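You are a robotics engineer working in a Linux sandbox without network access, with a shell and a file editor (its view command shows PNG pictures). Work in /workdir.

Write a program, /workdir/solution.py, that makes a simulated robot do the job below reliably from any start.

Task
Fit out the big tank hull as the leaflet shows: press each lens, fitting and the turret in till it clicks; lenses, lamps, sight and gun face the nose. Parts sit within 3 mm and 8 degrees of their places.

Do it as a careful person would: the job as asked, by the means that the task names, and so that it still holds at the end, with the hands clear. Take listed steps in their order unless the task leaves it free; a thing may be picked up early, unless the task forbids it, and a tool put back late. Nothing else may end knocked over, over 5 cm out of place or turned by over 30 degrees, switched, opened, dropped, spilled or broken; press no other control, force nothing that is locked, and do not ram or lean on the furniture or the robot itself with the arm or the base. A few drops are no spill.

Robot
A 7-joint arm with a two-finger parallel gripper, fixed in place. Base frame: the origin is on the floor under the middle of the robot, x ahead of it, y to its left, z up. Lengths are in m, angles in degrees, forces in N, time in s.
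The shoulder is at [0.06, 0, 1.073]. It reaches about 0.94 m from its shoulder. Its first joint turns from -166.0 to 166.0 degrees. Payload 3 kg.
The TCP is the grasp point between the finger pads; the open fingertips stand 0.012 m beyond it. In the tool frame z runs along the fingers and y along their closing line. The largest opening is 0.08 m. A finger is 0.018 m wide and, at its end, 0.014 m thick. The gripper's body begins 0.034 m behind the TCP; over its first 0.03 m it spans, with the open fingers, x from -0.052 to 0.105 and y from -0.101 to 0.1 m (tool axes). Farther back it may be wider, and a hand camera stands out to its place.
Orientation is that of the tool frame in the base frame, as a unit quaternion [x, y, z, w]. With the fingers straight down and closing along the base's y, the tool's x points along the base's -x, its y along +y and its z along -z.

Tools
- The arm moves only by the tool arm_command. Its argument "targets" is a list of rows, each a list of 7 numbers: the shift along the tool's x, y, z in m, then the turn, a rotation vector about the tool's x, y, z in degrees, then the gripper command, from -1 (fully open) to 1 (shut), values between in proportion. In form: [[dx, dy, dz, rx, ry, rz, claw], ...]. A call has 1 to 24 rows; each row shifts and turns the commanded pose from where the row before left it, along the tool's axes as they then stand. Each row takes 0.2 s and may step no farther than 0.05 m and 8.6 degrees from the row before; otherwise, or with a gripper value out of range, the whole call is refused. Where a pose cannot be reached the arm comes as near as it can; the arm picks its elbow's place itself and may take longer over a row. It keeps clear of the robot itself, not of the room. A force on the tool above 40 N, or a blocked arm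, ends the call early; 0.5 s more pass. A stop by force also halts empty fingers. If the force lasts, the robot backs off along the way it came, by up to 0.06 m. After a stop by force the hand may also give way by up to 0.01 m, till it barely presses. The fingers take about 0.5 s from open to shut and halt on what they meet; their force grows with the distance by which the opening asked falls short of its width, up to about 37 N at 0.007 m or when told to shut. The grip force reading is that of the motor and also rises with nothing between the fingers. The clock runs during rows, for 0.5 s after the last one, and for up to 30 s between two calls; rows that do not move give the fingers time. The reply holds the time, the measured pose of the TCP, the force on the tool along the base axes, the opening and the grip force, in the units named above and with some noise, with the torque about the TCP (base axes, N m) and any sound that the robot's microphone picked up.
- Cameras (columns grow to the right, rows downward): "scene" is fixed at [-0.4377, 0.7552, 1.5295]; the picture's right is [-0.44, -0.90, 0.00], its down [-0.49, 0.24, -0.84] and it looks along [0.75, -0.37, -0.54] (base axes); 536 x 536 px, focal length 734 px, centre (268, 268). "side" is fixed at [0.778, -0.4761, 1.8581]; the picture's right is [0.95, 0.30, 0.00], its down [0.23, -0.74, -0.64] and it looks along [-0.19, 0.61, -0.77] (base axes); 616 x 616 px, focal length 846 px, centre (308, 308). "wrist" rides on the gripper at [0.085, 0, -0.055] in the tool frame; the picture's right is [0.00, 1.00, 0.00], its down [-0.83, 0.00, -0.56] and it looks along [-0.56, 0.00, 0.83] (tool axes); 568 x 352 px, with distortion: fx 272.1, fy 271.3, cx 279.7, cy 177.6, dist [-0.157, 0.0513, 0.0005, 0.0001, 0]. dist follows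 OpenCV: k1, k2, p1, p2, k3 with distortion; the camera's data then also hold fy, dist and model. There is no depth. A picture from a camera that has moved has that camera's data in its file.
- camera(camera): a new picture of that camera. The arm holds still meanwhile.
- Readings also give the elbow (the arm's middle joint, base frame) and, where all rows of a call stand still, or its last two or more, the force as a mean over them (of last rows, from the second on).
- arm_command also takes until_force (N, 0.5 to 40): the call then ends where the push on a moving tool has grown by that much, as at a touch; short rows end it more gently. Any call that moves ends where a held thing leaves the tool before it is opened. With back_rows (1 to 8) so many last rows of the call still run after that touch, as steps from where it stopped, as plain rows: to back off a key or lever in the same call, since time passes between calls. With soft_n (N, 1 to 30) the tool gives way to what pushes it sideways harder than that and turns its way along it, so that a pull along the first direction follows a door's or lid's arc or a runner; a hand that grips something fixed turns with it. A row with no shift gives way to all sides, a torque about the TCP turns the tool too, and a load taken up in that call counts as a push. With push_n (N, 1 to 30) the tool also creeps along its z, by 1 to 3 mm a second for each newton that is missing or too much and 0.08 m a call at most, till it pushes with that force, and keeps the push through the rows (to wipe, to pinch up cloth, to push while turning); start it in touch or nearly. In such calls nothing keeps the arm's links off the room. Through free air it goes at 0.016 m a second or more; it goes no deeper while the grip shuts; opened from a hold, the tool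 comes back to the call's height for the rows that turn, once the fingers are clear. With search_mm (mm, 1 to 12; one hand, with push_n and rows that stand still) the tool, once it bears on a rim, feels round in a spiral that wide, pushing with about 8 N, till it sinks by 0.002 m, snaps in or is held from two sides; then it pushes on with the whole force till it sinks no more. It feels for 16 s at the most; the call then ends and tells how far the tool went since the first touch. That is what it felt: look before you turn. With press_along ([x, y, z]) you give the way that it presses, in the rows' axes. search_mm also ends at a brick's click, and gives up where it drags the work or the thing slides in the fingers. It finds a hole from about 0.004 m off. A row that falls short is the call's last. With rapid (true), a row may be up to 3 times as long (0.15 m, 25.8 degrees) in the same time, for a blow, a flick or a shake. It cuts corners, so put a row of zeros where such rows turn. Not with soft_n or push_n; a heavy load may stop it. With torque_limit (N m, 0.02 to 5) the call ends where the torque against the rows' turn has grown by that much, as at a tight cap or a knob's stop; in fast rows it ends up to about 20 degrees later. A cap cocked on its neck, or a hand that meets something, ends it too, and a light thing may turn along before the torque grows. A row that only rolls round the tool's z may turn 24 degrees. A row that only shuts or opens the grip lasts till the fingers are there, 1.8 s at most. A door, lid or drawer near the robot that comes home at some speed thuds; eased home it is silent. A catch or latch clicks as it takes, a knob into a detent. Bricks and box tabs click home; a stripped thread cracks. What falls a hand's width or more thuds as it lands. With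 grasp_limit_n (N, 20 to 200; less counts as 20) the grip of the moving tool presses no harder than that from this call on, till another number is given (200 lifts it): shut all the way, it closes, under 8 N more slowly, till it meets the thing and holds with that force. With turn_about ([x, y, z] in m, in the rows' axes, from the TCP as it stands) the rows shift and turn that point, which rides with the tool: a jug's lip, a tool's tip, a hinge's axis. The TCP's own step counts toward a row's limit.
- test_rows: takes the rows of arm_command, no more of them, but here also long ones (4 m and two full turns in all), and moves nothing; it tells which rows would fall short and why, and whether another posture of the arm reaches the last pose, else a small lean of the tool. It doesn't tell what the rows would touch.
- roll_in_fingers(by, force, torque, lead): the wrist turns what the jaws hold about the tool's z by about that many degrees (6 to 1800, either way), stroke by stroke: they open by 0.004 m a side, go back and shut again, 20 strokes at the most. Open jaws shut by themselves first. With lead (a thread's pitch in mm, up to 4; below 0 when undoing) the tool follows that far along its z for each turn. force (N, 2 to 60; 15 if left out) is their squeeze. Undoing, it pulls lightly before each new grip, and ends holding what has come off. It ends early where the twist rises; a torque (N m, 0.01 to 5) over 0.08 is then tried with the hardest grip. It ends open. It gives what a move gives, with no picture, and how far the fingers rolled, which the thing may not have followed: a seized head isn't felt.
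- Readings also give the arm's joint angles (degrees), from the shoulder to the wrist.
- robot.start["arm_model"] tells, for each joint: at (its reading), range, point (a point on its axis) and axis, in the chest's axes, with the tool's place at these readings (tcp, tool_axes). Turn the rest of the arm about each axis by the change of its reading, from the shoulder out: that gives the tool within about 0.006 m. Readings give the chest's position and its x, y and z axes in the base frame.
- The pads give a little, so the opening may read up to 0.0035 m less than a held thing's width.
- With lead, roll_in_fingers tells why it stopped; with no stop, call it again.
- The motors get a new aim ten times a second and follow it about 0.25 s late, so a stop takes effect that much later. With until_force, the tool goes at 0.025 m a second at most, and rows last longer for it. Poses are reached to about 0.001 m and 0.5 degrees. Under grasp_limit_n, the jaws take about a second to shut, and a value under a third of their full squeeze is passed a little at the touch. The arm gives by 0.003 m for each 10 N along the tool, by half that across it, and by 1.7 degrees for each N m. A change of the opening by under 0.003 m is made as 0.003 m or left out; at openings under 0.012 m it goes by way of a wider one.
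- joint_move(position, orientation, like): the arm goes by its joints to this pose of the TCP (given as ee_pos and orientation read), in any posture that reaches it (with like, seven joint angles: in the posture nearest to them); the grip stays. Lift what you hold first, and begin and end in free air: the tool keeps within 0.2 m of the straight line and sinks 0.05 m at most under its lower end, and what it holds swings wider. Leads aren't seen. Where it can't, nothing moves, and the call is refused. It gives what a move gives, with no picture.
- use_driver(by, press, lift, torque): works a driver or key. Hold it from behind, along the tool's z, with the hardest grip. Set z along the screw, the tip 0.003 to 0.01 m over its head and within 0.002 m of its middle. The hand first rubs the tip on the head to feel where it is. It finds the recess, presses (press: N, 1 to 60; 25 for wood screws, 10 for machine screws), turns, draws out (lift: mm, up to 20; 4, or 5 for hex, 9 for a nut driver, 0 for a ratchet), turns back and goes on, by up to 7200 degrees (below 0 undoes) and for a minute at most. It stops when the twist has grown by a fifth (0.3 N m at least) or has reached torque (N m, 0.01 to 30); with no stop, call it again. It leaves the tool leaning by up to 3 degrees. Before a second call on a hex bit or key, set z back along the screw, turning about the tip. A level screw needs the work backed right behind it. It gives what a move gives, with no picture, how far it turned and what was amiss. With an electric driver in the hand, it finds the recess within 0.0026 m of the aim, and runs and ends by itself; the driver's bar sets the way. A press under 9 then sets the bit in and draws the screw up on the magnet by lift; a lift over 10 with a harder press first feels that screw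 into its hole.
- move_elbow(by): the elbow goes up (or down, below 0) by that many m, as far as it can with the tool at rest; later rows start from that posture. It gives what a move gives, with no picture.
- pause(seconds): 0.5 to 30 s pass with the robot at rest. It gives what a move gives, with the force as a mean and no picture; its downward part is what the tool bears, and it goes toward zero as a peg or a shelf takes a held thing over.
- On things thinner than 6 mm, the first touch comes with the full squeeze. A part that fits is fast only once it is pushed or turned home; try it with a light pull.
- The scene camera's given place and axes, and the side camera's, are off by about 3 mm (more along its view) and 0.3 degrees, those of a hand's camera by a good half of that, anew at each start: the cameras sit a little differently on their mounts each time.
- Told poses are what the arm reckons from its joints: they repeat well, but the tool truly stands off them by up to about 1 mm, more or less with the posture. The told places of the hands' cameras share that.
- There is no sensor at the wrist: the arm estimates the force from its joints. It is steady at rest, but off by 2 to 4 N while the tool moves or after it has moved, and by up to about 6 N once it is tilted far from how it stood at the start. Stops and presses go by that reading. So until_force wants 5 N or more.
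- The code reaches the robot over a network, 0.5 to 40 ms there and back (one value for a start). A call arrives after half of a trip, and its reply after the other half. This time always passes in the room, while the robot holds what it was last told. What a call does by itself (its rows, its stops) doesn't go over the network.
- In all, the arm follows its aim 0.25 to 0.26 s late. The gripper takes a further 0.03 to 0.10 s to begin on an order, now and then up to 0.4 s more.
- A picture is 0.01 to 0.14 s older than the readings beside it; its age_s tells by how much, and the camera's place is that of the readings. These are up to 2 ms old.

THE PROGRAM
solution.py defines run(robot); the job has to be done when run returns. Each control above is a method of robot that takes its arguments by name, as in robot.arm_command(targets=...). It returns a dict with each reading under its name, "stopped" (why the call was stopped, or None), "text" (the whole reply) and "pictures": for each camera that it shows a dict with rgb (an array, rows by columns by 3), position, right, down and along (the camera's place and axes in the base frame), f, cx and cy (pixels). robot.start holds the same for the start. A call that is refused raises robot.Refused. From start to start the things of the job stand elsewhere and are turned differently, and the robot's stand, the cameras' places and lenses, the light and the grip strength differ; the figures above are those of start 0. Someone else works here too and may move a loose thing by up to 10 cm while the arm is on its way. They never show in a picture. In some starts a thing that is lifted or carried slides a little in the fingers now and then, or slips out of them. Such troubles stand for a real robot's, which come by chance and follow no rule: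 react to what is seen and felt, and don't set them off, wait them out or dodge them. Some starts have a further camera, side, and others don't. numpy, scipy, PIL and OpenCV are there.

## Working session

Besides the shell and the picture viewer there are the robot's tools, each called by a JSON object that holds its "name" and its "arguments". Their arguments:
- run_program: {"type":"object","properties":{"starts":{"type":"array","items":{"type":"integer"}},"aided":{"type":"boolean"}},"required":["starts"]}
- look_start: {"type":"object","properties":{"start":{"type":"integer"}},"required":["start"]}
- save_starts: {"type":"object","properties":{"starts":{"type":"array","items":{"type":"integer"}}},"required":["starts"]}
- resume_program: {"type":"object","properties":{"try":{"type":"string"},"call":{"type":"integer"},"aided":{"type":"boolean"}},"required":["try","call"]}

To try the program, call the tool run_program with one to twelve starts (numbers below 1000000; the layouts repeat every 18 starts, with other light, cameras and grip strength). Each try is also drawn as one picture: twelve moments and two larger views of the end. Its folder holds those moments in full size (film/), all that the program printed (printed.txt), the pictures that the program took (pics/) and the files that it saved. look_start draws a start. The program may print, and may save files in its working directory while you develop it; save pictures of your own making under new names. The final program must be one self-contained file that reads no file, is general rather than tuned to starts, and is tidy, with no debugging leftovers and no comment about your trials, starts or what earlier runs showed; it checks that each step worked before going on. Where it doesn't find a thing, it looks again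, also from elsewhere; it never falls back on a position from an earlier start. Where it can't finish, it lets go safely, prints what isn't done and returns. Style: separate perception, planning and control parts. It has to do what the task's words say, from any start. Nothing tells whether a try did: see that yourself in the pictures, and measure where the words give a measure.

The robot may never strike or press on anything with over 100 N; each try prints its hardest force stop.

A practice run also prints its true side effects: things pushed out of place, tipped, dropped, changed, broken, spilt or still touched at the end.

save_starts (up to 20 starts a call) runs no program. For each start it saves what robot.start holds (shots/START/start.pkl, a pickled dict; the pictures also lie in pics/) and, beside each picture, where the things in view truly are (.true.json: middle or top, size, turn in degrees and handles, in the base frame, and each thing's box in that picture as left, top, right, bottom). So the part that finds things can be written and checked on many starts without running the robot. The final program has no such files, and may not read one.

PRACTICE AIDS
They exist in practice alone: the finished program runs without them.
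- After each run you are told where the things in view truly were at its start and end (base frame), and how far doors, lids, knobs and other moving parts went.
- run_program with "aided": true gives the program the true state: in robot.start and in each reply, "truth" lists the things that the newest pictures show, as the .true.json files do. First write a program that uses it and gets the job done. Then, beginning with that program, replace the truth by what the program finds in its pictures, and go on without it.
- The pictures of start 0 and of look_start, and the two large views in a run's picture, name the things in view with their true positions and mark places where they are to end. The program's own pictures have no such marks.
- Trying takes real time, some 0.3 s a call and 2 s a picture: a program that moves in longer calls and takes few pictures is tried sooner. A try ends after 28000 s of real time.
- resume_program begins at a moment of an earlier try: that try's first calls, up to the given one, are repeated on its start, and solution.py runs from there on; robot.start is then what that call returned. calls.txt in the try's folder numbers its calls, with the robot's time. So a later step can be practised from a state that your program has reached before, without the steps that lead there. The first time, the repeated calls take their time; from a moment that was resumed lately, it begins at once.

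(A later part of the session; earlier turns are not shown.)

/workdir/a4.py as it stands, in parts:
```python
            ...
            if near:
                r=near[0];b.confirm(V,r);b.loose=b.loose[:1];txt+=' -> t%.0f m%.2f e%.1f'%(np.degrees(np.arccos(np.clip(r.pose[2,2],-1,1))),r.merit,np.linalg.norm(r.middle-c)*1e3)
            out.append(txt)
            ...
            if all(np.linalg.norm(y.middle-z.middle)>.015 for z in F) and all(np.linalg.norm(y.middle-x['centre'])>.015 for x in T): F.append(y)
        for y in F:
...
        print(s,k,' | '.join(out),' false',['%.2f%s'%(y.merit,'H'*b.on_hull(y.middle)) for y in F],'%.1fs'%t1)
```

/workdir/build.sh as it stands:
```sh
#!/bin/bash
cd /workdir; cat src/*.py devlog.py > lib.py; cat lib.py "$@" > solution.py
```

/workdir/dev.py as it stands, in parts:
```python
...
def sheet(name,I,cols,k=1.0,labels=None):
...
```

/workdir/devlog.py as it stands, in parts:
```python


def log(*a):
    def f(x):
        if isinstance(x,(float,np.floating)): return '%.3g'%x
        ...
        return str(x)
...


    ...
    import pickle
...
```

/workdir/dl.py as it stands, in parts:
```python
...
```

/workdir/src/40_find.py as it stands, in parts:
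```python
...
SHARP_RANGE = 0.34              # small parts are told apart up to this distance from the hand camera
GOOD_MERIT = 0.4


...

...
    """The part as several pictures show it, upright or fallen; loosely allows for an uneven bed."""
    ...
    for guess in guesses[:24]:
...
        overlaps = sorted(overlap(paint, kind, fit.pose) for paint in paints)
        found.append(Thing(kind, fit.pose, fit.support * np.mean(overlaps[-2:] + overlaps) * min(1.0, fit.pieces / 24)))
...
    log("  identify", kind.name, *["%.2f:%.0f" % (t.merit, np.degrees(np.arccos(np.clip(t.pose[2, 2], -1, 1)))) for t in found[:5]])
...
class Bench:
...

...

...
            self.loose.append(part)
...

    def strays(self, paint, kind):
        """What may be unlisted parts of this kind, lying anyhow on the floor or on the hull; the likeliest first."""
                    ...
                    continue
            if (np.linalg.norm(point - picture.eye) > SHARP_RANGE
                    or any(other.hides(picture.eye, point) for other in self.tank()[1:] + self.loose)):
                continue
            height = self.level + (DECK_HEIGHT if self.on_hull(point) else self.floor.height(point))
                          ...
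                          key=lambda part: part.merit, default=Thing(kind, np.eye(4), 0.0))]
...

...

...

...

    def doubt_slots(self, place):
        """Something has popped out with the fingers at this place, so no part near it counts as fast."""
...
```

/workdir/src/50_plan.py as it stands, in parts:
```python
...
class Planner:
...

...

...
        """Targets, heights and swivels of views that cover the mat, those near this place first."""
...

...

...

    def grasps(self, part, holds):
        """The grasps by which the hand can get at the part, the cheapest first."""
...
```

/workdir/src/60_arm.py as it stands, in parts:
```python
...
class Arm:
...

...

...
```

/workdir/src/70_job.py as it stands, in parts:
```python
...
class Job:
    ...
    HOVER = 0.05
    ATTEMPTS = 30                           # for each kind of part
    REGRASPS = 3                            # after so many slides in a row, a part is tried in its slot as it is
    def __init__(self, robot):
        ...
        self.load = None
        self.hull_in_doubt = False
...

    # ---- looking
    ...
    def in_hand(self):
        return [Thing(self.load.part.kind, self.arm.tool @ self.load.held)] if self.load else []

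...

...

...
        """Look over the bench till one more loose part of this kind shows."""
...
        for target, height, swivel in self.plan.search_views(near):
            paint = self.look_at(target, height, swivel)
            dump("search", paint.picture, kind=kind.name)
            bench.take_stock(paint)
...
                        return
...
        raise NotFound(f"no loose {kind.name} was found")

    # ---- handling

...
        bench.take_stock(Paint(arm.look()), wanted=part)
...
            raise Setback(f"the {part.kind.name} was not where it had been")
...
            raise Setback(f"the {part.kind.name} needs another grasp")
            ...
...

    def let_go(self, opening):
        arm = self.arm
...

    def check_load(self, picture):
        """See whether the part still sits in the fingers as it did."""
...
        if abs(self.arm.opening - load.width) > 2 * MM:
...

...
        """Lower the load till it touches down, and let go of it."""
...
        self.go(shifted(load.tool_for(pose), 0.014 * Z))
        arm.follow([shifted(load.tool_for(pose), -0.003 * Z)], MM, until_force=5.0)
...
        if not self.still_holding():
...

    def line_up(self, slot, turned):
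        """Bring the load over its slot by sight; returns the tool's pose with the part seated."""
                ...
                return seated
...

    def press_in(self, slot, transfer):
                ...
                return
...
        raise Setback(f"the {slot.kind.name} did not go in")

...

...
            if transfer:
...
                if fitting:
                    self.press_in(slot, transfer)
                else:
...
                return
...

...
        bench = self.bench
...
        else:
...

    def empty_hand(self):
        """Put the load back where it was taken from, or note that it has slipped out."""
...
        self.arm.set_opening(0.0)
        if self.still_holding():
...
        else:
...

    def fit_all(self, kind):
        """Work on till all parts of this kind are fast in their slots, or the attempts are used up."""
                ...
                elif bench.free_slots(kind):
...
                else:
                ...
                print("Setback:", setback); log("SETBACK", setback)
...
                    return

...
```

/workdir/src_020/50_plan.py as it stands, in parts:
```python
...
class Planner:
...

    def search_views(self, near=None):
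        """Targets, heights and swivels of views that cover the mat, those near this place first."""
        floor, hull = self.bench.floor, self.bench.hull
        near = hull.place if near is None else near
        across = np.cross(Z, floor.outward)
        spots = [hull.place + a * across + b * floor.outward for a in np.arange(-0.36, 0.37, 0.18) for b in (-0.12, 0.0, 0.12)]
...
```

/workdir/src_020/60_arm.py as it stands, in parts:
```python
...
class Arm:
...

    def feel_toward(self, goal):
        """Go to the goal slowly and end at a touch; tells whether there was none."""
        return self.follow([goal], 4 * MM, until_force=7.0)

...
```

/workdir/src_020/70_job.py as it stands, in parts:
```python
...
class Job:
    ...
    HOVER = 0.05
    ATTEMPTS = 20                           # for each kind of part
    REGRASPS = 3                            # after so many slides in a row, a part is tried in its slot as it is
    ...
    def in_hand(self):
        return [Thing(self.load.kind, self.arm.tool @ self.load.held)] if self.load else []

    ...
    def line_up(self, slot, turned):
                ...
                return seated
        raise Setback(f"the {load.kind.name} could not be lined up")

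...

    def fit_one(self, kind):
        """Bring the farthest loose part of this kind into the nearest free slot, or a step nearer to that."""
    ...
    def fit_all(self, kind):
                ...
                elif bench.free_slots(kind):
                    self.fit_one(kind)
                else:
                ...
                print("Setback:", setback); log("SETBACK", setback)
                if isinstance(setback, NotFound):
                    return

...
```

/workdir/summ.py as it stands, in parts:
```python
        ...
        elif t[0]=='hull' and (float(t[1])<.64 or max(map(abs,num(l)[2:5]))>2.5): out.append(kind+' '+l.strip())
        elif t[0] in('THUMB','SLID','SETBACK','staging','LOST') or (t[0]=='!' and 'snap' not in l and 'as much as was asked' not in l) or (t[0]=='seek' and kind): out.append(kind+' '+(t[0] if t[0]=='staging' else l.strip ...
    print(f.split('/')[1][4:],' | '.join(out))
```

```bash
cd /workdir && python - <<'E'
def sub(f,a,b,n=1):
    s=open(f).read(); assert s.count(a)>=1,(f,a); open(f,'w').write(s.replace(a,b,n))
def cut(f,a,b,new):
    s=open(f).read(); i=s.index(a); j=s.index(b,i) if b else len(s); open(f,'w').write(s[:i]+new+s[j:])
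f='src/40_find.py'
sub(f,'def identify(paints, part, loosely):','def identify(paints, part, loosely, blocks):')
sub(f,'fit = fit_edges(pictures, edges, guess, spread)','fit = fit_edges(pictures, edges, guess, spread, blocks=blocks)')
sub(f,'found.sort(key=lambda thing: -thing.merit * (1.08 if is_upright(thing.pose) else 1.0))','found.sort(key=lambda thing: -thing.merit * (1.0 + 0.07 * thing.pose[2, 2]))')
sub(f,'return sorted((part for part in found if part.merit > 0.7 * GOOD_MERIT), key=lambda part: -part.merit)','return sorted((part for part in found if part.merit > 1.1 * GOOD_MERIT), key=lambda part: -part.merit)')
sub(f,'''    def strays(''','''    def screens(self, part):
        """The things that may hide the part."""
        return self.tank()[1 if self.on_hull(part.middle) else 0:] + [other for other in self.loose if other is not part]

    def confirm(self, paints, part):
        """List the part with the pose that these pictures show, or strike it off; tells whether it is there."""
        blocks = [box for other in self.screens(part) for box in other.boxes(-MM)]
        found = identify(paints, part, self.on_hull(part.middle), blocks)
        self.loose = [other for other in self.loose if other is not part]
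        part.pose, part.merit, part.doubtful = found.pose, found.merit, False
        if part.merit > GOOD_MERIT:
            self.loose.append(part)
        return part in self.loose

    def strays(''')
f='src/50_plan.py'
sub(f,'''    def search_views(''','''    def swivels(self, part, height):
        """Three sides from which to look at the part, those that show most of it."""
        def hidden(swivel):
            tool = self.view(part.middle, height, swivel)
            eye = apply(tool, CAMERA_MOUNT[:3, 3])
            share = np.mean(np.any([other.hides(eye, part.body) for other in self.bench.screens(part)] or [False], axis=0))
            return share + 0.001 * abs(swivel % 80) + 2.0 * np.isinf(self.strain(tool))
        return sorted(sorted((0, 80, -80, 40, -40, 120, -120), key=hidden)[:3])

    def search_views(''')
f='src/70_job.py'
sub(f,'''        self.hull_in_doubt = False
''','''        self.hull_in_doubt = False
        self.last_seen = {}     # for kinds of which a part has gone missing, where it was
''')
sub(f,'''[Thing(self.load.kind, self.arm.tool @ self.load.held)]''','''[Thing(self.load.part.kind, self.arm.tool @ self.load.held)]''')
cut(f,'    def search(self','    def let_go(','''    def inspect(self, part):
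        """Look at the part from three sides to learn how it lies; tells whether it is there."""
        height = self.CLOSE_VIEW + part.body[:, 2].min() - self.bench.level
        paints = [self.look_at(part.middle, height, swivel) for swivel in self.plan.swivels(part, height)]
        [dump("inspect", paint.picture, kind=part.kind.name, pose=part.pose) for paint in paints]
        there = self.bench.confirm(paints, part)
        log("INSPECT", part.kind.name, there, part.merit, part.middle * 1e3, part.pose[:3, 2])
        return there

    def search(self, kind, near):
        """Look over the bench till one more loose part of this kind shows."""
        bench, dismissed = self.bench, []
        known = [part for part in bench.loose if part.kind is kind]
        for target, height, swivel in self.plan.search_views(near):
            paint = self.look_at(target, height, swivel)
            dump("search", paint.picture, kind=kind.name)
            bench.take_stock(paint)
            fresh = [part for part in bench.loose if part.kind is kind and part not in known]
            for part in fresh or bench.strays(paint, kind):
                place = part.middle
                if all(np.linalg.norm(place - other) > 0.015 for other in dismissed) or part in fresh:
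                    if self.inspect(part):
                        return
                    dismissed.append(place)
        raise NotFound(f"no loose {kind.name} was found")

    # ---- handling

    def approach(self, part, grasp):
        """Check the part from close by and bring the open fingers round it; returns the tool's pose aimed at."""
        arm, bench, expected = self.arm, self.bench, part.pose
        arm.want_opening(grasp.opening)
        self.go(backed(part.pose @ grasp.tool, self.HOVER))
        bench.take_stock(Paint(arm.look()), wanted=part)
        log("  close look", part.merit, difference(expected, part.pose)[0] * 1e3, difference(expected, part.pose)[1], part.place * 1e3, heading(part.pose[:3, 0]), arm.joints)
        if part not in bench.loose:
            self.last_seen[part.kind] = expected[:3, 3]
            raise Setback(f"the {part.kind.name} was not where it had been")
        tool = part.pose @ grasp.tool
        if difference(expected, part.pose)[1] > 15 or not self.plan.has_room(tool, grasp.opening, part):
            raise Setback(f"the {part.kind.name} needs another grasp")
        if arm.feel_toward(backed(tool, 0.025), 12.0) and arm.feel_toward(backed(tool, 0.6 * MM), 7.0):
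            arm.settle_at(tool)
        if difference(arm.tool, tool)[0] > 3 * MM:
            part.failed_grasps.append(tool)
            part.doubtful = self.hull_in_doubt = True
            arm.move(backed(tool, self.HOVER), step=0.01)
            raise Setback(f"the hand did not get to the {part.kind.name}")
        return tool

    def take(self, part, grasp):
        """Grip the part and lift it."""
        arm, hold = self.arm, grasp.hold
        tool = self.approach(part, grasp)
        arm.set_opening(0.0)
        log("  gripped", arm.opening * 1e3, (inverse(tool) @ arm.tool)[:3, 3] * 1e3, turn_vector((inverse(tool) @ arm.tool)[:3, :3]), arm.force)
        if not -3.5 * MM - hold.slack < arm.opening - hold.width < 1.0 * MM + hold.slack:
            part.failed_grasps.append(tool)
            part.doubtful = True
            self.let_go(grasp.opening)
            raise Setback(f"the grip on the {part.kind.name} was not right")
        miss = inverse(arm.tool) @ tool
        between_pads = make_pose(miss[:3, 3] * [1, 0, 1], turn(Y, turn_vector(miss[:3, :3])[1]))
        self.load = Load(part, grasp, between_pads @ inverse(grasp.tool), arm.opening, arm.look())
        self.bench.loose.remove(part)
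        dump("gripped", self.load.picture, kind=part.kind.name, held=self.load.held)
        arm.move(shifted(arm.tool, 0.012 * Z), step=6 * MM)

''')
cut(f,'    def check_load(','    def line_up(','''    def check_load(self, picture):
        """See whether the part still sits in the fingers as it did."""
        load, part = self.load, self.load.part
        dump("inhand", picture, kind=part.kind.name, held=load.held, hull=self.bench.hull.pose, filled=[slot.filled for slot in self.bench.slots])
        if abs(self.arm.opening - load.width) > 2 * MM:
            raise Setback(f"the {part.kind.name} has moved in the fingers")
        if part.slides < self.REGRASPS and has_slid(part, load.picture, picture):
            part.slides += 1
            raise Setback(f"the {part.kind.name} has slid in the fingers")

    def set_down(self, pose):
        """Lower the load till it touches down, and let go of it."""
        arm, load, part = self.arm, self.load, self.load.part
        self.go(shifted(load.tool_for(pose), 0.014 * Z))
        arm.follow([shifted(load.tool_for(pose), -0.003 * Z)], MM, until_force=5.0)
        log("  set down", (arm.tool - load.tool_for(pose))[:3, 3] * 1e3, turn_vector((inverse(load.tool_for(pose)) @ arm.tool)[:3, :3]), arm.force)
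        if not self.still_holding():
            raise Setback(f"the {part.kind.name} slipped out")
        part.pose = pose
        if load.grasp.hold.slack:
            part.pose, part.doubtful = self.bench.come_to_rest(part), True
        self.bench.loose.append(part)
        self.let_go(self.plan.leaving_opening(arm.tool, load))

''')
sub(f,'raise Setback(f"the {load.kind.name} could not be lined up")','raise Setback(f"the {slot.kind.name} could not be lined up")')
sub(f,'''        self.hull_in_doubt = True
        raise Setback(f"the {slot.kind.name} did not go in")''','''        self.hull_in_doubt = transfer.part.doubtful = True
        raise Setback(f"the {slot.kind.name} did not go in")''')
cut(f,'    def fit_one(','    def fit_all(','''    def advance(self, parts):
        """Press one of these parts into its slot, or else make a move that helps toward that."""
        bench, plan = self.bench, self.plan
        for part in sorted(parts, key=lambda part: -self.reach.radius(part.place) - bench.on_hull(part.middle)):
            slot = bench.nearest_free_slot(part)
            fitting = plan.fitting(part, slot)
            transfer = fitting or plan.tipping(part) or plan.staging(part, slot) or plan.clearing(part)
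            log(part.kind.name, part.place * 1e3, transfer and (round(transfer.cost), round(float(transfer.grasp.hold.width), 4), round(np.degrees(np.arccos(min(1, -(transfer.part.pose @ transfer.grasp.tool)[2, 2]))))))
            if transfer:
                fitting or log("  staging", transfer.part.kind.name, transfer.goal[:3, 3] * 1e3, transfer.part.pose[:3, 2], transfer.goal[:3, 2])
                self.take(transfer.part, transfer.grasp)
                if fitting:
                    self.press_in(slot, transfer)
                else:
                    self.set_down(transfer.goal)
                return
            part.doubtful = True
        raise Setback(f"no grasp suits the {parts[0].kind.name}")

    def work_on(self, kind):
        """Take the next step toward filling the free slots of this kind."""
        bench = self.bench
        parts = bench.candidates(kind)
        doubtful = [part for part in parts if part.doubtful]
        if doubtful:
            place = doubtful[0].middle
            bench.take_stock(self.look_at(place, self.CLOSE_VIEW + 0.03))
            if not self.inspect(doubtful[0]):
                self.last_seen[kind] = place
        elif len(parts) < len(bench.free_slots(kind)) and (kind in self.last_seen or not parts):
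            self.search(kind, self.last_seen.pop(kind, bench.hull.place))
        else:
            self.advance(parts)

    def empty_hand(self):
        """Put the load back where it was taken from, or note that it has slipped out."""
        part = self.load.part
        self.arm.set_opening(0.0)
        if self.still_holding():
            self.set_down(part.pose)
        else:
            self.last_seen[part.kind] = (part.middle + self.in_hand()[0].middle) / 2
            self.load = None
            log("LOST at", self.last_seen[part.kind] * 1e3)

''')
sub(f,'self.fit_one(kind)','self.work_on(kind)')
sub(f,'''                if isinstance(setback, NotFound):
                    return''','''                if isinstance(setback, NotFound) and not bench.candidates(kind):
                    return''')
sub(f,'ATTEMPTS = 20 ','ATTEMPTS = 30 ')
sub('src/60_arm.py','''    def feel_toward(self, goal):
        """Go to the goal slowly and end at a touch; tells whether there was none."""
        return self.follow([goal], 4 * MM, until_force=7.0)''','''    def feel_toward(self, goal, force):
        """Go to the goal slowly and end at a touch of this force; tells whether there was none."""
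        return self.follow([goal], 4 * MM, until_force=force)''')
f='src/50_plan.py'
sub(f,'''    def grasps(self, part, holds):''','''    def has_room(self, tool, opening, part):
        """Whether the hand, round the part, keeps clear of everything else."""
        points = np.concatenate([finger_points(opening), HAND])
        return gap(apply(tool, points), self.bench.obstacles(but=part), MM) > 0.0

    def leaving_opening(self, tool, load):
        """The opening with which to let go of a load that has been set down."""
        width = max(load.width, load.grasp.hold.width)
        return self.free_opening(tool, width, (8, 5, 3), 1.5 * MM, self.bench.obstacles(but=load.part)) or width + 3 * MM

    def grasps(self, part, holds):''')
sub(f,'''    def search_views(self, near=None):''','''    def search_views(self, near):''')
sub(f,'''        near = hull.place if near is None else near
''','')
f='src/40_find.py'
sub(f,'''    def doubt_slots(''','''    def nearest_free_slot(self, part):
        return min(self.free_slots(part.kind), key=lambda slot: np.linalg.norm(self.seat(slot)[:3, 3] - part.place))

    def come_to_rest(self, part):
        """The part's pose, sunk till it touches what is under it."""
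        if self.on_hull(part.middle):
            return part.pose
        return shifted(part.pose, (self.level + self.floor.height(part.middle) - part.body[:, 2].min()) * Z)

    def doubt_slots(''')
E
./build.sh && export OMP_NUM_THREADS=1 && python - <<'E'
s=open('/workdir/a4.py').read()
s=s.replace("r=identify(V,near[0],b.on_hull(c));","r=near[0];b.confirm(V,r);b.loose=b.loose[:1];")
s=s.replace("        print(s,k,","""        for y in F:
            c=y.middle;m=y.merit
            V=sorted([pa for pa in P if pa.picture.inside(pa.picture.project(c),25) and pa.picture.shows(c[None])[0]],key=lambda pa:np.linalg.norm(pa.picture.eye-c))[:3]
            b.confirm(V,y);b.loose=b.loose[:1]
        print(s,k,""")
open('/workdir/a4.py','w').write(s)
E
(timeout 560 python -u a4.py 102 105 > a4a.txt 2>&1 &) ; timeout 560 python -u a4.py 108 110 > a4b.txt 2>&1; sleep 15; cat a4a.txt a4b.txt | cut -c1-170
```

```text
102 lens t90 n6 0.72 -> t90 m0.63 e0.9 | t164H n0 0.00  false ['0.40'] 1.3s
102 lamp t0 n1 0.72 -> t0 m0.64 e0.7 | t0 n1 0.78 -> t0 m0.67 e1.1  false ['0.36H', '0.00', '0.32H', '0.00H', '0.36H'] 1.1s
102 locker t0 n5 0.91 -> t0 m0.67 e1.8 | t0 n6 0.95 -> t0 m0.91 e1.1  false ['0.31', '0.20H'] 1.8s
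102 grille t0 n3 0.77 -> t0 m0.64 e1.1 | t0 n8 0.84 -> t0 m0.71 e0.6  false ['0.47H'] 1.1s
102 drum t0 n5 0.77 -> t0 m0.53 e1.6 | t90 n5 0.91 -> t90 m0.66 e1.3  false [] 0.1s
102 cupola t0 n4 0.57 -> t0 m0.78 e0.5  false ['0.20H', '0.51', '0.30H', '0.29', '0.00'] 1.7s
102 sight t0 n2 0.63 -> t0 m0.69 e1.5  false [] 1.9s
105 lens t90 n5 0.64 -> t90 m0.57 e0.4 | t0H n4 0.65 -> t1 m0.51 e0.6  false [] 1.8s
105 lamp t0 n4 0.68 -> t0 m0.71 e0.4 | t0 n3 0.81 -> t0 m0.69 e0.6  false ['0.28H', '0.21H', '0.00'] 1.8s
105 locker t69H n3 0.66 -> t70 m0.84 e0.6 | t0 n2 0.80 -> t0 m0.75 e1.8  false ['0.55'] 1.3s
105 grille t0 n3 0.85 -> t0 m0.66 e0.6 | t0 n7 0.91 -> t0 m0.89 e0.9  false ['0.34H', '0.33H'] 1.2s
105 drum t82 n7 0.91 -> t82 m0.70 e0.4 | t90 n8 0.74 -> t90 m0.60 e1.0  false [] 0.2s
105 cupola t90 n1 0.48 -> t90 m0.68 e0.4  false ['0.00'] 1.2s
105 sight t0 n6 0.83 -> t0 m0.67 e0.2  false [] 1.8s
108 lens t0 n4 0.76 -> t0 m0.74 e0.8 | t90 n4 0.67 -> t90 m0.61 e1.1  false [] 1.1s
108 lamp t0 n2 0.59 -> t0 m0.77 e0.7 | t0 n6 0.86 -> t0 m0.79 e1.5  false ['0.37H', '0.00', '0.48H', '0.45H', '0.25', '0.34H'] 2.6s
108 locker t90 n5 0.66 -> t90 m0.63 e1.0 | t0 n5 0.88 -> t0 m0.78 e0.5  false [] 1.6s
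108 grille t0 n3 0.84 -> t0 m0.77 e1.0 | t0H n8 0.79 -> t1 m0.80 e1.2  false ['0.42H', '0.50H'] 1.1s
108 drum t0 n1 0.86 -> t0 m0.71 e1.3 | t82 n6 0.88 -> t82 m0.65 e1.1  false [] 0.1s
108 cupola t0H n8 0.78 -> t0 m0.64 e1.2  false ['0.22H', '0.00', '0.00'] 1.6s
108 sight t0 n4 0.66 -> t0 m0.58 e0.9  false [] 1.7s
110 lens t0 n3 0.80 -> t0 m0.70 e0.9 | t0 n2 0.82 -> t0 m0.68 e0.8  false [] 1.0s
110 lamp t67H n3 0.70 -> t68 m0.69 e0.3 | t90 n1 0.80 -> t90 m0.71 e1.3  false ['0.48H', '0.36H', '0.40H', '0.30', '0.26H'] 1.5s
110 locker t0 n5 0.93 -> t0 m0.92 e0.4 | t0 n3 0.94 -> t0 m0.73 e1.5  false [] 1.4s
110 grille t0 n3 0.85 -> t0 m0.72 e1.6 | t0 n6 0.87 -> t0 m0.74 e2.0  false ['0.00', '0.41H', '0.39H'] 1.0s
110 drum t82 n3 0.73 -> t0 m0.59 e1.6 | t82 n6 0.83 -> t82 m0.71 e1.6  false [] 0.1s
110 cupola t90 n1 0.66 -> t90 m0.53 e1.1  false ['0.27H', '0.18H', '0.00', '0.43', '0.20'] 1.3s
110 sight t0 n1 0.72 -> t0 m0.70 e0.6  false [] 1.8s
```

```bash
cd /workdir && python - <<'E'
def sub(f,a,b,n=1):
    s=open(f).read(); assert s.count(a)>=1,(f,a); open(f,'w').write(s.replace(a,b,n))
def cut(f,a,b,new):
    s=open(f).read(); i=s.index(a); j=s.index(b,i) if b else len(s); open(f,'w').write(s[:i]+new+s[j:])
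f='src/40_find.py'
cut(f,'    def screens(','    def strays(','''    def others(self, part):
        """The loose parts, but for this one and what has been listed in its very place."""
        return [other for other in self.loose if other is not part and not other.covers(part.middle, MM)]

    def screens(self, part):
        """The things that may hide the part."""
        return self.tank()[1 if self.on_hull(part.middle) else 0:] + self.others(part)

    def confirm(self, paints, part):
        """List the part with the pose that these pictures show, or strike it off; tells whether it is there."""
        blocks = [box for other in self.screens(part) for box in other.boxes(-MM)]
        found = identify(paints, part, self.on_hull(part.middle), blocks)
        there = found.merit > (GOOD_MERIT if part in self.loose else SURE_MERIT)
        part.pose, part.merit, part.doubtful = found.pose, found.merit, False
        self.loose = self.others(part) + [part] if there else [other for other in self.loose if other is not part]
        return there

''')
sub(f,'GOOD_MERIT = 0.4\n','GOOD_MERIT, SURE_MERIT = 0.4, 0.5\n')
sub(f,'''            if (np.linalg.norm(point - picture.eye) > SHARP_RANGE
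''','''            if (np.linalg.norm(point - picture.eye) > SHARP_RANGE
                    or np.linalg.norm(point - apply(self.hull.pose, TURRET_HOLE * MM)) < 0.02
''')
sub('src/70_job.py','bench.take_stock(self.look_at(place, self.CLOSE_VIEW + 0.03))','bench.take_stock(self.look_at(place, self.CLOSE_VIEW + 0.03), wanted=doubtful[0])')
E
./build.sh && cat > t8.py <<'E'
from t6 import *
import copy
rng=np.random.default_rng(int(sys.argv[1]));N=0;t0=time.time();stat={}
S={s:setup(s) for s in range(18)}
while time.time()-t0<float(sys.argv[2]):
    s=int(rng.integers(18));r,b0,_=S[s];b=Bench();b.hull=Thing(HULL,b0.hull.pose);b.floor=b0.floor;b.level=b0.level
    b.loose=[Thing(x.kind,x.pose) for x in b0.loose];pl=Planner(r,b)
    m=(b.loose+[b.hull,b.hull]+[x for x in b.loose if x.kind.name=='turret']*2)[rng.integers(17)];old=m.pose;ok=False
    for _ in range(50):
        d=rng.uniform(.03,.1)*(turn(Z,rng.uniform(0,360))@X);m.pose=shifted(old,d)
        foot=m.body[m.body[:,2]<m.body[:,2].min()+.005]
        if m is b.hull: ok=all(t.beyond(outer_points(m)).min()>0.002 for t in b.floor.trays) and b.floor.past_back(m.body)<-.005 and b.floor.mat.beyond(foot).max()<0.02
        else: ok=b.floor.flat_height(foot,.006)==TRAY_FLOOR and gap(outer_points(m),b.obstacles(but=m))>.002
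        if ok: break
    if not ok: continue
    N+=1;out=[];fail=False
    for k in dict.fromkeys(x.kind for x in b.slots):
        for att in range(8):
            parts=b.candidates(k)
            if not parts: break
            for part in sorted(parts,key=lambda x:-r.radius(x.place)):
                slot=b.nearest_free_slot(part);tr=pl.fitting(part,slot)
                if tr: slot.filled=True;b.loose.remove(part);break
                tr=pl.staging(part,slot);tag='S'
                if not tr: tr=pl.clearing(part);tag='C'
                if tr:
                    if tag=='C' or tr.grasp.hold.slack: out.append('%s:%s%s%s'%(k.name[:3],tag,tr.part.kind.name[:3],'m'*bool(tr.grasp.hold.slack)))
                    tr.part.pose=tr.goal;break
            else: break
        if b.candidates(k):
            fail=True;p=b.candidates(k)[0];out.append('FAIL %s r%.2f back%.0f'%(k.name,r.radius(p.place),b.floor.past_back(p.body)*1e3));break
    stat[fail]=stat.get(fail,0)+1
    for o in out: stat[o[4]+o[-1]*(o[-1]=='m') if o[0]!='F' else 'f']=stat.get(o[4]+o[-1]*(o[-1]=='m') if o[0]!='F' else 'f',0)+1
    if fail: print(s,m.kind.name,np.round(d[:2]*1e3),'dr%.0f'%((r.radius(old[:3,3]+d)-r.radius(old[:3,3]))*1e3),out,flush=True)
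print(stat)
E
export OMP_NUM_THREADS=1; (python t8.py 1 400 > t8a.txt 2>&1 &); python t8.py 2 400 > t8b.txt 2>&1; sleep 30; cat t8a.txt t8b.txt
```

```text
7 hull [ 42. -26.] dr23 ['dru:Sdrum', 'FAIL drum r0.76 back-61']
4 grille [22. 74.] dr45 ['gri:Cdrum', 'FAIL grille r0.83 back-44']
11 hull [23. 39.] dr39 ['FAIL drum r0.77 back-105']
15 lens [ 21. -41.] dr-14 ['FAIL lens r0.56 back-253']
11 drum [ 56. -30.] dr42 ['dru:Ctur', 'FAIL drum r0.90 back-60']
{False: 213, 'Sm': 18, True: 5, 'f': 5, 'Cm': 1, 'C': 2}
11 hull [35. 13.] dr37 ['dru:Sdrum', 'FAIL drum r0.77 back-105']
{False: 218, 'Sm': 17, True: 1, 'f': 1}
```

```bash
cd /workdir && cat > t9.py <<'E'
from t6 import *
r,b,pl=setup(15)
for L in [x for x in b.loose if x.kind.name=='lens']:
    old=L.pose;L.pose=shifted(old,np.array([21,-41,0])*MM)
    print(L.place,r.radius(L.place),heading(L.pose[:3,0]),len(pl.grasps(L,usual_holds(L))),len(pl.grasps(L,makeshift_holds(L))),[(o.kind.name,round(gap(outer_points(o),L.boxes())*1e3)) for o in b.loose if o is not L and gap(outer_points(o),L.boxes())<.04],[round(float(t.beyond(L.body).max())*1e3) for t in b.floor.trays],gap(outer_points(L),b.hull.boxes()))
    print(pl.staging(L,b.nearest_free_slot(L)) is not None)
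    L.pose=old
E
python t9.py; cat > h_slip.py <<'E'

def run(robot):
    job=Job(robot);arm=job.arm
    rng=np.random.default_rng(int(abs(robot.start['ee_pos'][0])*1e6)+int(robot.start['pictures']['wrist']['rgb'].sum())%1000)
    todo={k:1 for k in rng.choice(['lens','lamp','locker','grille','drum','cupola','sight'],4,replace=False)}
    line_up=job.line_up
    def slipping(slot,turned):
        if todo.get(slot.kind.name) and (len(job.bench.free_slots(slot.kind))==1 or rng.random()<.5):
            todo[slot.kind.name]=0
            goal=job.plan.lifted(job.load.tool_for(job.bench.seat(slot)@turned),job.load)
            rows=[];last=arm.tool
            for g in job.plan.route(arm.tool,goal,job.load):
                d,a=difference(last,g);c=int(np.ceil(max(d/.045,a/8)-1e-6))
                P=[last]+[between(last,g,(i+1)/c) for i in range(c)]
                rows+=[[*(inverse(x)@y)[:3,3],*turn_vector((inverse(x)@y)[:3,:3])] for x,y in zip(P,P[1:])];last=g
            rows=rows[:23];k=rng.integers(1,len(rows));op=1-(job.load.width+.006)/.04
            arm._read(robot.arm_command(targets=[[*map(float,x),1.0 if i<k else op] for i,x in enumerate(rows)]+[[0,0,0,0,0,0,op]]))
            arm.set_opening(0.0);log('DROP',slot.kind.name,k,len(rows))
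        return line_up(slot,turned)
    job.line_up=slipping
    import builtins
    globals()['print']=lambda *a: builtins.print(*a) if a[0]!='Setback:' else None
    job.run()
E
./build.sh h_slip.py; sed -i "s/elif t\[0\] in('THUMB',/elif t[0]=='INSPECT': out.append('I %s %s %s z%s'%(t[1][:3],t[2][0],t[3],l.strip().split()[-1][:-1]))\n        elif t[0]=='DROP': out.append('\\\\n   DROP '+t[1])\n        elif t[0] in('THUMB',/" summ.py
```

```text
[0.48 0.38 0.75] 0.5649106123981033 -19.999999999999996 0 0 [] [242, -12] 0.06854037088300302
False
[0.69 0.13 0.75] 0.6389522673877918 -46.99999999999999 15 191 [('lamp', 7)] [-23, 282] 0.12231391770767322
True
```

{"name": "run_program", "arguments": {"starts": [111,108,110,102]}}

```text
start 111: the program ran to its end; ended at 484 s after 435 calls; force stops 0; side effects: none; picture: runs/022_start111/film.png
truly, at the start (base frame, m): big tank hull middle [0.609, 0.222, 0.769], turned -47.0 degrees; foil lens block middle [0.364, 0.304, 0.752], turned -40.0 degrees; foil lens block middle [0.663, 0.001, 0.752], turned -43.0 degrees; model headlamp middle [0.31, 0.356, 0.753], turned -52.0 degrees; model headlamp middle [0.711, -0.035, 0.753], turned -27.0 degrees; big stowage locker middle [0.42, 0.361, 0.752], turned -41.0 degrees; big stowage locker middle [0.702, 0.06, 0.752], turned -41.0 degrees; engine grille middle [0.359, 0.42, 0.752], turned -49.0 degrees; engine grille middle [0.753, 0.115, 0.752], turned -33.0 degrees; model fuel drum middle [0.475, 0.425, 0.756], turned -38.0 degrees; model fuel drum middle [0.796, 0.168, 0.756], turned -42.0 degrees; big gun turret middle [0.835, 0.037, 0.767], turned -37.0 degrees; foil gun sight middle [0.762, -0.077, 0.753], turned -42.0 degrees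; round cupola middle [0.418, 0.481, 0.751], turned -44.0 degrees; blue kitting tray middle [0.391, 0.396, 0.747], turned -44.0 degrees
truly, at the end (base frame, m): big tank hull middle [0.609, 0.222, 0.769], turned -47.0 degrees; foil lens block middle [0.549, 0.201, 0.8], turned -47.0 degrees; foil lens block middle [0.585, 0.163, 0.8], turned -47.0 degrees; model headlamp middle [0.515, 0.197, 0.8], turned -47.0 degrees; model headlamp middle [0.578, 0.13, 0.8], turned -46.0 degrees; big stowage locker middle [0.573, 0.257, 0.801], turned -47.0 degrees; big stowage locker middle [0.642, 0.184, 0.801], turned -47.0 degrees; engine grille middle [0.636, 0.278, 0.8], turned 133.0 degrees; engine grille middle [0.666, 0.246, 0.8], turned -47.0 degrees; model fuel drum middle [0.669, 0.308, 0.797], turned -47.0 degrees; model fuel drum middle [0.698, 0.278, 0.797], turned -47.0 degrees; big gun turret middle [0.567, 0.182, 0.804], turned -46.0 degrees; foil gun sight middle [0.587, 0.217, 0.827], turned -47.0 degrees; round cupola middle [0.62, 0.217, 0.825], turned -60.0 degrees; leaflet middle [0.773, 0.438, 0.883], turned -42.0 degrees; blue kitting tray middle [0.779, 0.046, 0.747], turned -37.0 degrees
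missing: []

start 108: the program ran to its end; ended at 547 s after 472 calls; force stops 0; side effects: none; picture: runs/022_start108/film.png
truly, at the start (base frame, m): big tank hull middle [0.57, 0.363, 0.769], turned -37.0 degrees; foil lens block middle [0.358, 0.473, 0.752], turned -61.0 degrees; foil lens block middle [0.647, 0.147, 0.752], turned -51.0 degrees; model headlamp middle [0.326, 0.541, 0.753], turned -73.0 degrees; model headlamp middle [0.69, 0.105, 0.753], turned -35.0 degrees; big stowage locker middle [0.43, 0.507, 0.752], turned -62.0 degrees; big stowage locker middle [0.693, 0.2, 0.752], turned -49.0 degrees; engine grille middle [0.394, 0.584, 0.752], turned -70.0 degrees; engine grille middle [0.751, 0.248, 0.752], turned -41.0 degrees; model fuel drum middle [0.505, 0.548, 0.756], turned -59.0 degrees; model fuel drum middle [0.8, 0.295, 0.756], turned -50.0 degrees; big gun turret middle [0.822, 0.16, 0.767], turned -45.0 degrees; foil gun sight middle [0.734, 0.057, 0.753], turned -50.0 degrees; round cupola middle [0.471, 0.621, 0.751], turned -65.0 degrees; blue kitting tray middle [0.415, 0.55, 0.747], turned -65.0 degrees
truly, at the end (base frame, m): big tank hull middle [0.57, 0.363, 0.769], turned -37.0 degrees; foil lens block middle [0.514, 0.333, 0.8], turned -38.0 degrees; foil lens block middle [0.556, 0.301, 0.8], turned -37.0 degrees; model headlamp middle [0.481, 0.322, 0.8], turned -37.0 degrees; model headlamp middle [0.555, 0.267, 0.8], turned -37.0 degrees; big stowage locker middle [0.529, 0.392, 0.801], turned -37.0 degrees; big stowage locker middle [0.609, 0.331, 0.801], turned -37.0 degrees; engine grille middle [0.588, 0.423, 0.8], turned -37.0 degrees; engine grille middle [0.623, 0.396,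 0.8], turned -38.0 degrees; model fuel drum middle [0.616, 0.458, 0.797], turned 143.0 degrees; model fuel drum middle [0.649, 0.432, 0.797], turned -37.0 degrees; big gun turret middle [0.535, 0.317, 0.804], turned -37.0 degrees; foil gun sight middle [0.549, 0.354, 0.827], turned -38.0 degrees; round cupola middle [0.582, 0.36, 0.825], turned 125.0 degrees; blue kitting tray middle [0.415, 0.55, 0.747], turned -65.0 degrees; leaflet middle [0.794, 0.554, 0.883], turned -46.0 degrees
missing: []

start 110: the program ran to its end; ended at 625 s after 493 calls; force stops 0; side effects: none; picture: runs/022_start110/film.png
truly, at the start (base frame, m): big tank hull middle [0.26, 0.604, 0.769], turned 10.0 degrees; foil lens block middle [0.07, 0.523, 0.752], turned 5.0 degrees; foil lens block middle [0.46, 0.489, 0.752], turned 0.0 degrees; model headlamp middle [-0.005, 0.521, 0.753], turned -7.0 degrees; model headlamp middle [0.52, 0.495, 0.753], turned 16.0 degrees; big stowage locker middle [0.069, 0.603, 0.752], turned 4.0 degrees; big stowage locker middle [0.448, 0.558, 0.752], turned 2.0 degrees; engine grille middle [-0.016, 0.601, 0.752], turned -4.0 degrees; engine grille middle [0.449, 0.634, 0.752], turned 10.0 degrees; model fuel drum middle [0.062, 0.688, 0.756], turned 7.0 degrees; model fuel drum middle [0.444, 0.701, 0.756], turned 1.0 degrees; big gun turret middle [0.562, 0.632, 0.767], turned 6.0 degrees; foil gun sight middle [0.585, 0.498, 0.753], turned 1.0 degrees; round cupola middle [-0.018, 0.686, 0.751], turned 1.0 degrees; blue kitting tray middle [0.514, 0.6, 0.747], turned 6.0 degrees
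truly, at the end (base frame, m): big tank hull middle [0.26, 0.602, 0.769], turned 11.0 degrees; foil lens block middle [0.245, 0.54, 0.8], turned 11.0 degrees; foil lens block middle [0.296, 0.55, 0.8], turned 11.0 degrees; model headlamp middle [0.23, 0.509, 0.8], turned 11.0 degrees; model headlamp middle [0.321, 0.526, 0.8], turned 11.0 degrees; big stowage locker middle [0.21, 0.591, 0.801], turned 11.0 degrees; big stowage locker middle [0.309, 0.609, 0.801], turned 11.0 degrees; engine grille middle [0.227, 0.655, 0.8], turned 10.0 degrees; engine grille middle [0.271, 0.663, 0.8], turned 11.0 degrees; model fuel drum middle [0.22, 0.7, 0.797], turned 11.0 degrees; model fuel drum middle [0.261, 0.707, 0.797], turned 11.0 degrees; big gun turret middle [0.271, 0.546, 0.804], turned 11.0 degrees; foil gun sight middle [0.284, 0.581, 0.827], turned 10.0 degrees; round cupola middle [0.269, 0.609, 0.825], turned -49.0 degrees; leaflet middle [0.234, 0.857, 0.883], turned 2.0 degrees; blue kitting tray middle [0.024, 0.607, 0.747], turned 1.0 degrees
missing: ['sight']

start 102: the program ran to its end; ended at 624 s after 539 calls; force stops 0; side effects: none; picture: runs/022_start102/film.png
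truly, at the start (base frame, m): big tank hull middle [0.612, 0.403, 0.769], turned -61.0 degrees; foil lens block middle [0.399, 0.435, 0.752], turned -33.0 degrees; foil lens block middle [0.65, 0.179, 0.752], turned -53.0 degrees; model headlamp middle [0.339, 0.48, 0.753], turned -45.0 degrees; model headlamp middle [0.691, 0.135, 0.753], turned -37.0 degrees; big stowage locker middle [0.447, 0.499, 0.752], turned -34.0 degrees; big stowage locker middle [0.697, 0.231, 0.752], turned -51.0 degrees; engine grille middle [0.379, 0.55, 0.752], turned -42.0 degrees; engine grille middle [0.757, 0.277, 0.752], turned -43.0 degrees; model fuel drum middle [0.494, 0.57, 0.756], turned -31.0 degrees; model fuel drum middle [0.808, 0.322, 0.756], turned -52.0 degrees; big gun turret middle [0.825, 0.186, 0.767], turned -47.0 degrees; foil gun sight middle [0.734, 0.086, 0.753], turned -52.0 degrees; round cupola middle [0.43, 0.618, 0.751], turned -37.0 degrees
truly, at the end (base frame, m): big tank hull middle [0.609, 0.402, 0.769], turned -61.0 degrees; foil lens block middle [0.546, 0.396, 0.8], turned -61.0 degrees; foil lens block middle [0.571, 0.351, 0.8], turned -61.0 degrees; model headlamp middle [0.512, 0.4, 0.8], turned -60.0 degrees; model headlamp middle [0.557, 0.32, 0.8], turned -61.0 degrees; big stowage locker middle [0.583, 0.445, 0.801], turned -61.0 degrees; big stowage locker middle [0.632, 0.357, 0.801], turned -61.0 degrees; engine grille middle [0.649, 0.449, 0.8], turned -61.0 degrees; engine grille middle [0.671, 0.411, 0.8], turned -61.0 degrees; model fuel drum middle [0.689, 0.471, 0.797], turned 119.0 degrees; model fuel drum middle [0.709, 0.434, 0.797], turned -60.0 degrees; big gun turret middle [0.559, 0.373, 0.804], turned -61.0 degrees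; foil gun sight middle [0.587, 0.402, 0.827], turned -61.0 degrees; round cupola middle [0.619, 0.394, 0.825], turned -63.0 degrees; leaflet middle [0.796, 0.554, 0.883], turned -45.0 degrees; blue kitting tray middle [0.414, 0.53, 0.747], turned -37.0 degrees
missing: []
```

```bash
cd /workdir && python summ.py 022 | sed 's/SETBACK the //g; s/has moved in the fingers/moved/g' | cut -c1-520
```

```text
start102 z741.6 | 
   DROP locker | loc locker moved | loc LOST at [515.9 472.5 789.2] | I loc T 0.825 z1.000 | loc inhand [0.1, 13.0, 0.103] | loc locker has slid in the fingers | loc inhand [0.125, -1.0, 0.125] | loc locker has slid in the fingers | loc inhand [0.144, -1.0, 0.149] | loc locker has slid in the fingers | 
   DROP grille | gri grille moved | gri LOST at [714.4 345.2 788.3] | I gri T 0.784 z1.000 | gri inhand [0.0756, 18.0, 0.0954] | gri grille has slid in the fingers | gri inhand [0.135, 0.0, 0.135] | gri grille has slid in the fingers | gri inhand [0.113, 5.0, 0.128] | gri grille has slid in the fingers | 
   DROP drum | dru drum moved | dru LOST at [592.4 520.9 793.0] | I dru T 0.804 z1.000 | dru staging | tur hull 0.851 202 [-2.6 -0.8 0.5] z 742.1 | 
   DROP cupola | cup cupola moved | cup LOST at [524.2 507.1 794.3] | cup SETBACK no grasp suits the cupola | I cup T 0.405 z1.000
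start108 z741.2 | 
   DROP lamp | lam lamp moved | lam LOST at [622.3 184.9 789.6] | I lam T 0.778 z1.000 | lam staging | 
   DROP grille | gri grille moved | gri LOST at [491.4 502.8 788.8] | I gri T 0.864 z1.000 | 
   DROP cupola | cup cupola moved | cup LOST at [527.0 489.6 793.5] | I cup T 0.712 z-0.000 | cup staging | I cup T 0.768 z1.000 | sig ! None thud | 
   DROP sight | sig sight moved | sig LOST at [641.8 204.8 801.6] | I sig T 0.54 z1.000 | sig staging
start110 z741.1 | 
   DROP locker | loc locker moved | loc LOST at [379.3 584.3 789.1] | I loc T 0.912 z1.000 | 
   DROP drum | dru drum moved | dru LOST at [141.8 694.7 793.3] | I dru T 0.805 z1.000 | 
   DROP cupola | cup cupola moved | cup LOST at [126.1 647.1 793.7] | I cup T 0.748 z1.000 | 
   DROP sight | sig sight moved | sig LOST at [418.5 539.5 801.4] | I sig F 0 z0.000 | sig SETBACK no loose sight was found
start111 z741.5 | 
   DROP locker | loc locker moved | loc LOST at [496.3 309.6 789.8] | I loc T 0.88 z1.000 | loc inhand [0.265, 1.0, 0.272] | 
   DROP grille | gri grille moved | gri LOST at [497.4 349.1 788.6] | I gri T 0.85 z1.000 | 
   DROP drum | dru drum moved | dru LOST at [747.0 223.1 793.7] | I dru T 0.832 z1.000 | dru hull 0.637 248 [-0.722 -0.060 0.201] z 742.1 | dru hull 0.631 252 [-0.731 -0.050 0.193] z 742.1 | sig ! None thud | 
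   DROP sight | sig sight moved | sig LOST at [674.3 69.8 801.6] | I sig T 0.613 z1.000 | sig staging
```

```bash
cd /workdir && grep -A12 "^DROP cupola" runs/022_start102/log.txt | cut -c1-170 | grep -v "^    "; grep -A22 "^DROP cupola" runs/022_start102/log.txt | tail -10 | cut -c1-170| grep -v "^    "; cat > a6.py <<'E'
from dl import *
L=[(t,p,kw) for s,i,t,p,kw in loads('022_start102',('gripped','inhand'))]
out=[]
for (t,p,kw),(t2,p2,_) in zip(L,L[1:]):
    if t=='gripped' and t2=='inhand' and kw['kind'] in('locker','grille'):
        if has_slid(Thing(KINDS[kw['kind']],p.tool@kw['held']),p,p2) and abs(p.opening-p2.opening)<.002: out.append((p,p2))
print(len(out))
dev.sheet('a6',[q.rgb[60:260,180:380].astype(np.uint8) for pr in (out[0],out[3]) for q in pr],4,1.4)
E
python a6.py
```

```text
DROP cupola 2 10
SETBACK the cupola has moved in the fingers
LOST at [524.2 507.1 794.3]
cupola [578.9 456.0 741.7] None
SETBACK no grasp suits the cupola
  stock cupola 0.35 +cupola 0.61
  identify cupola 0.41:0 0.39:0 0.40:90 0.39:90 0.38:90
INSPECT cupola True 0.405 [582.9 461.6 747.6] [0.000 0.000 1.000]
cupola [434.5 624.8 745.3] (0, 0.019, 0)
  stock cupola 0.80
  close look 0.8 0.449 2.47e-15 [434.2 625.1 745.3] 10 [66.4 51.4 -9.6 80.5 9.8 48.9 -0.8]
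  gripped 18.2 [-0.546 -0.524 0.760] [-0.256 -0.004 -0.181] [0.700 0.900 0.800]
  inhand 0.356 0 0.356
  hull 0.829 356 [0.169 -0.525 -0.416] z 741.7
  lined up 0.631 0.0917 [51.2 41.3 -18.3 94.8 16.1 46.6 -3.4]
  ! None snap
8
```

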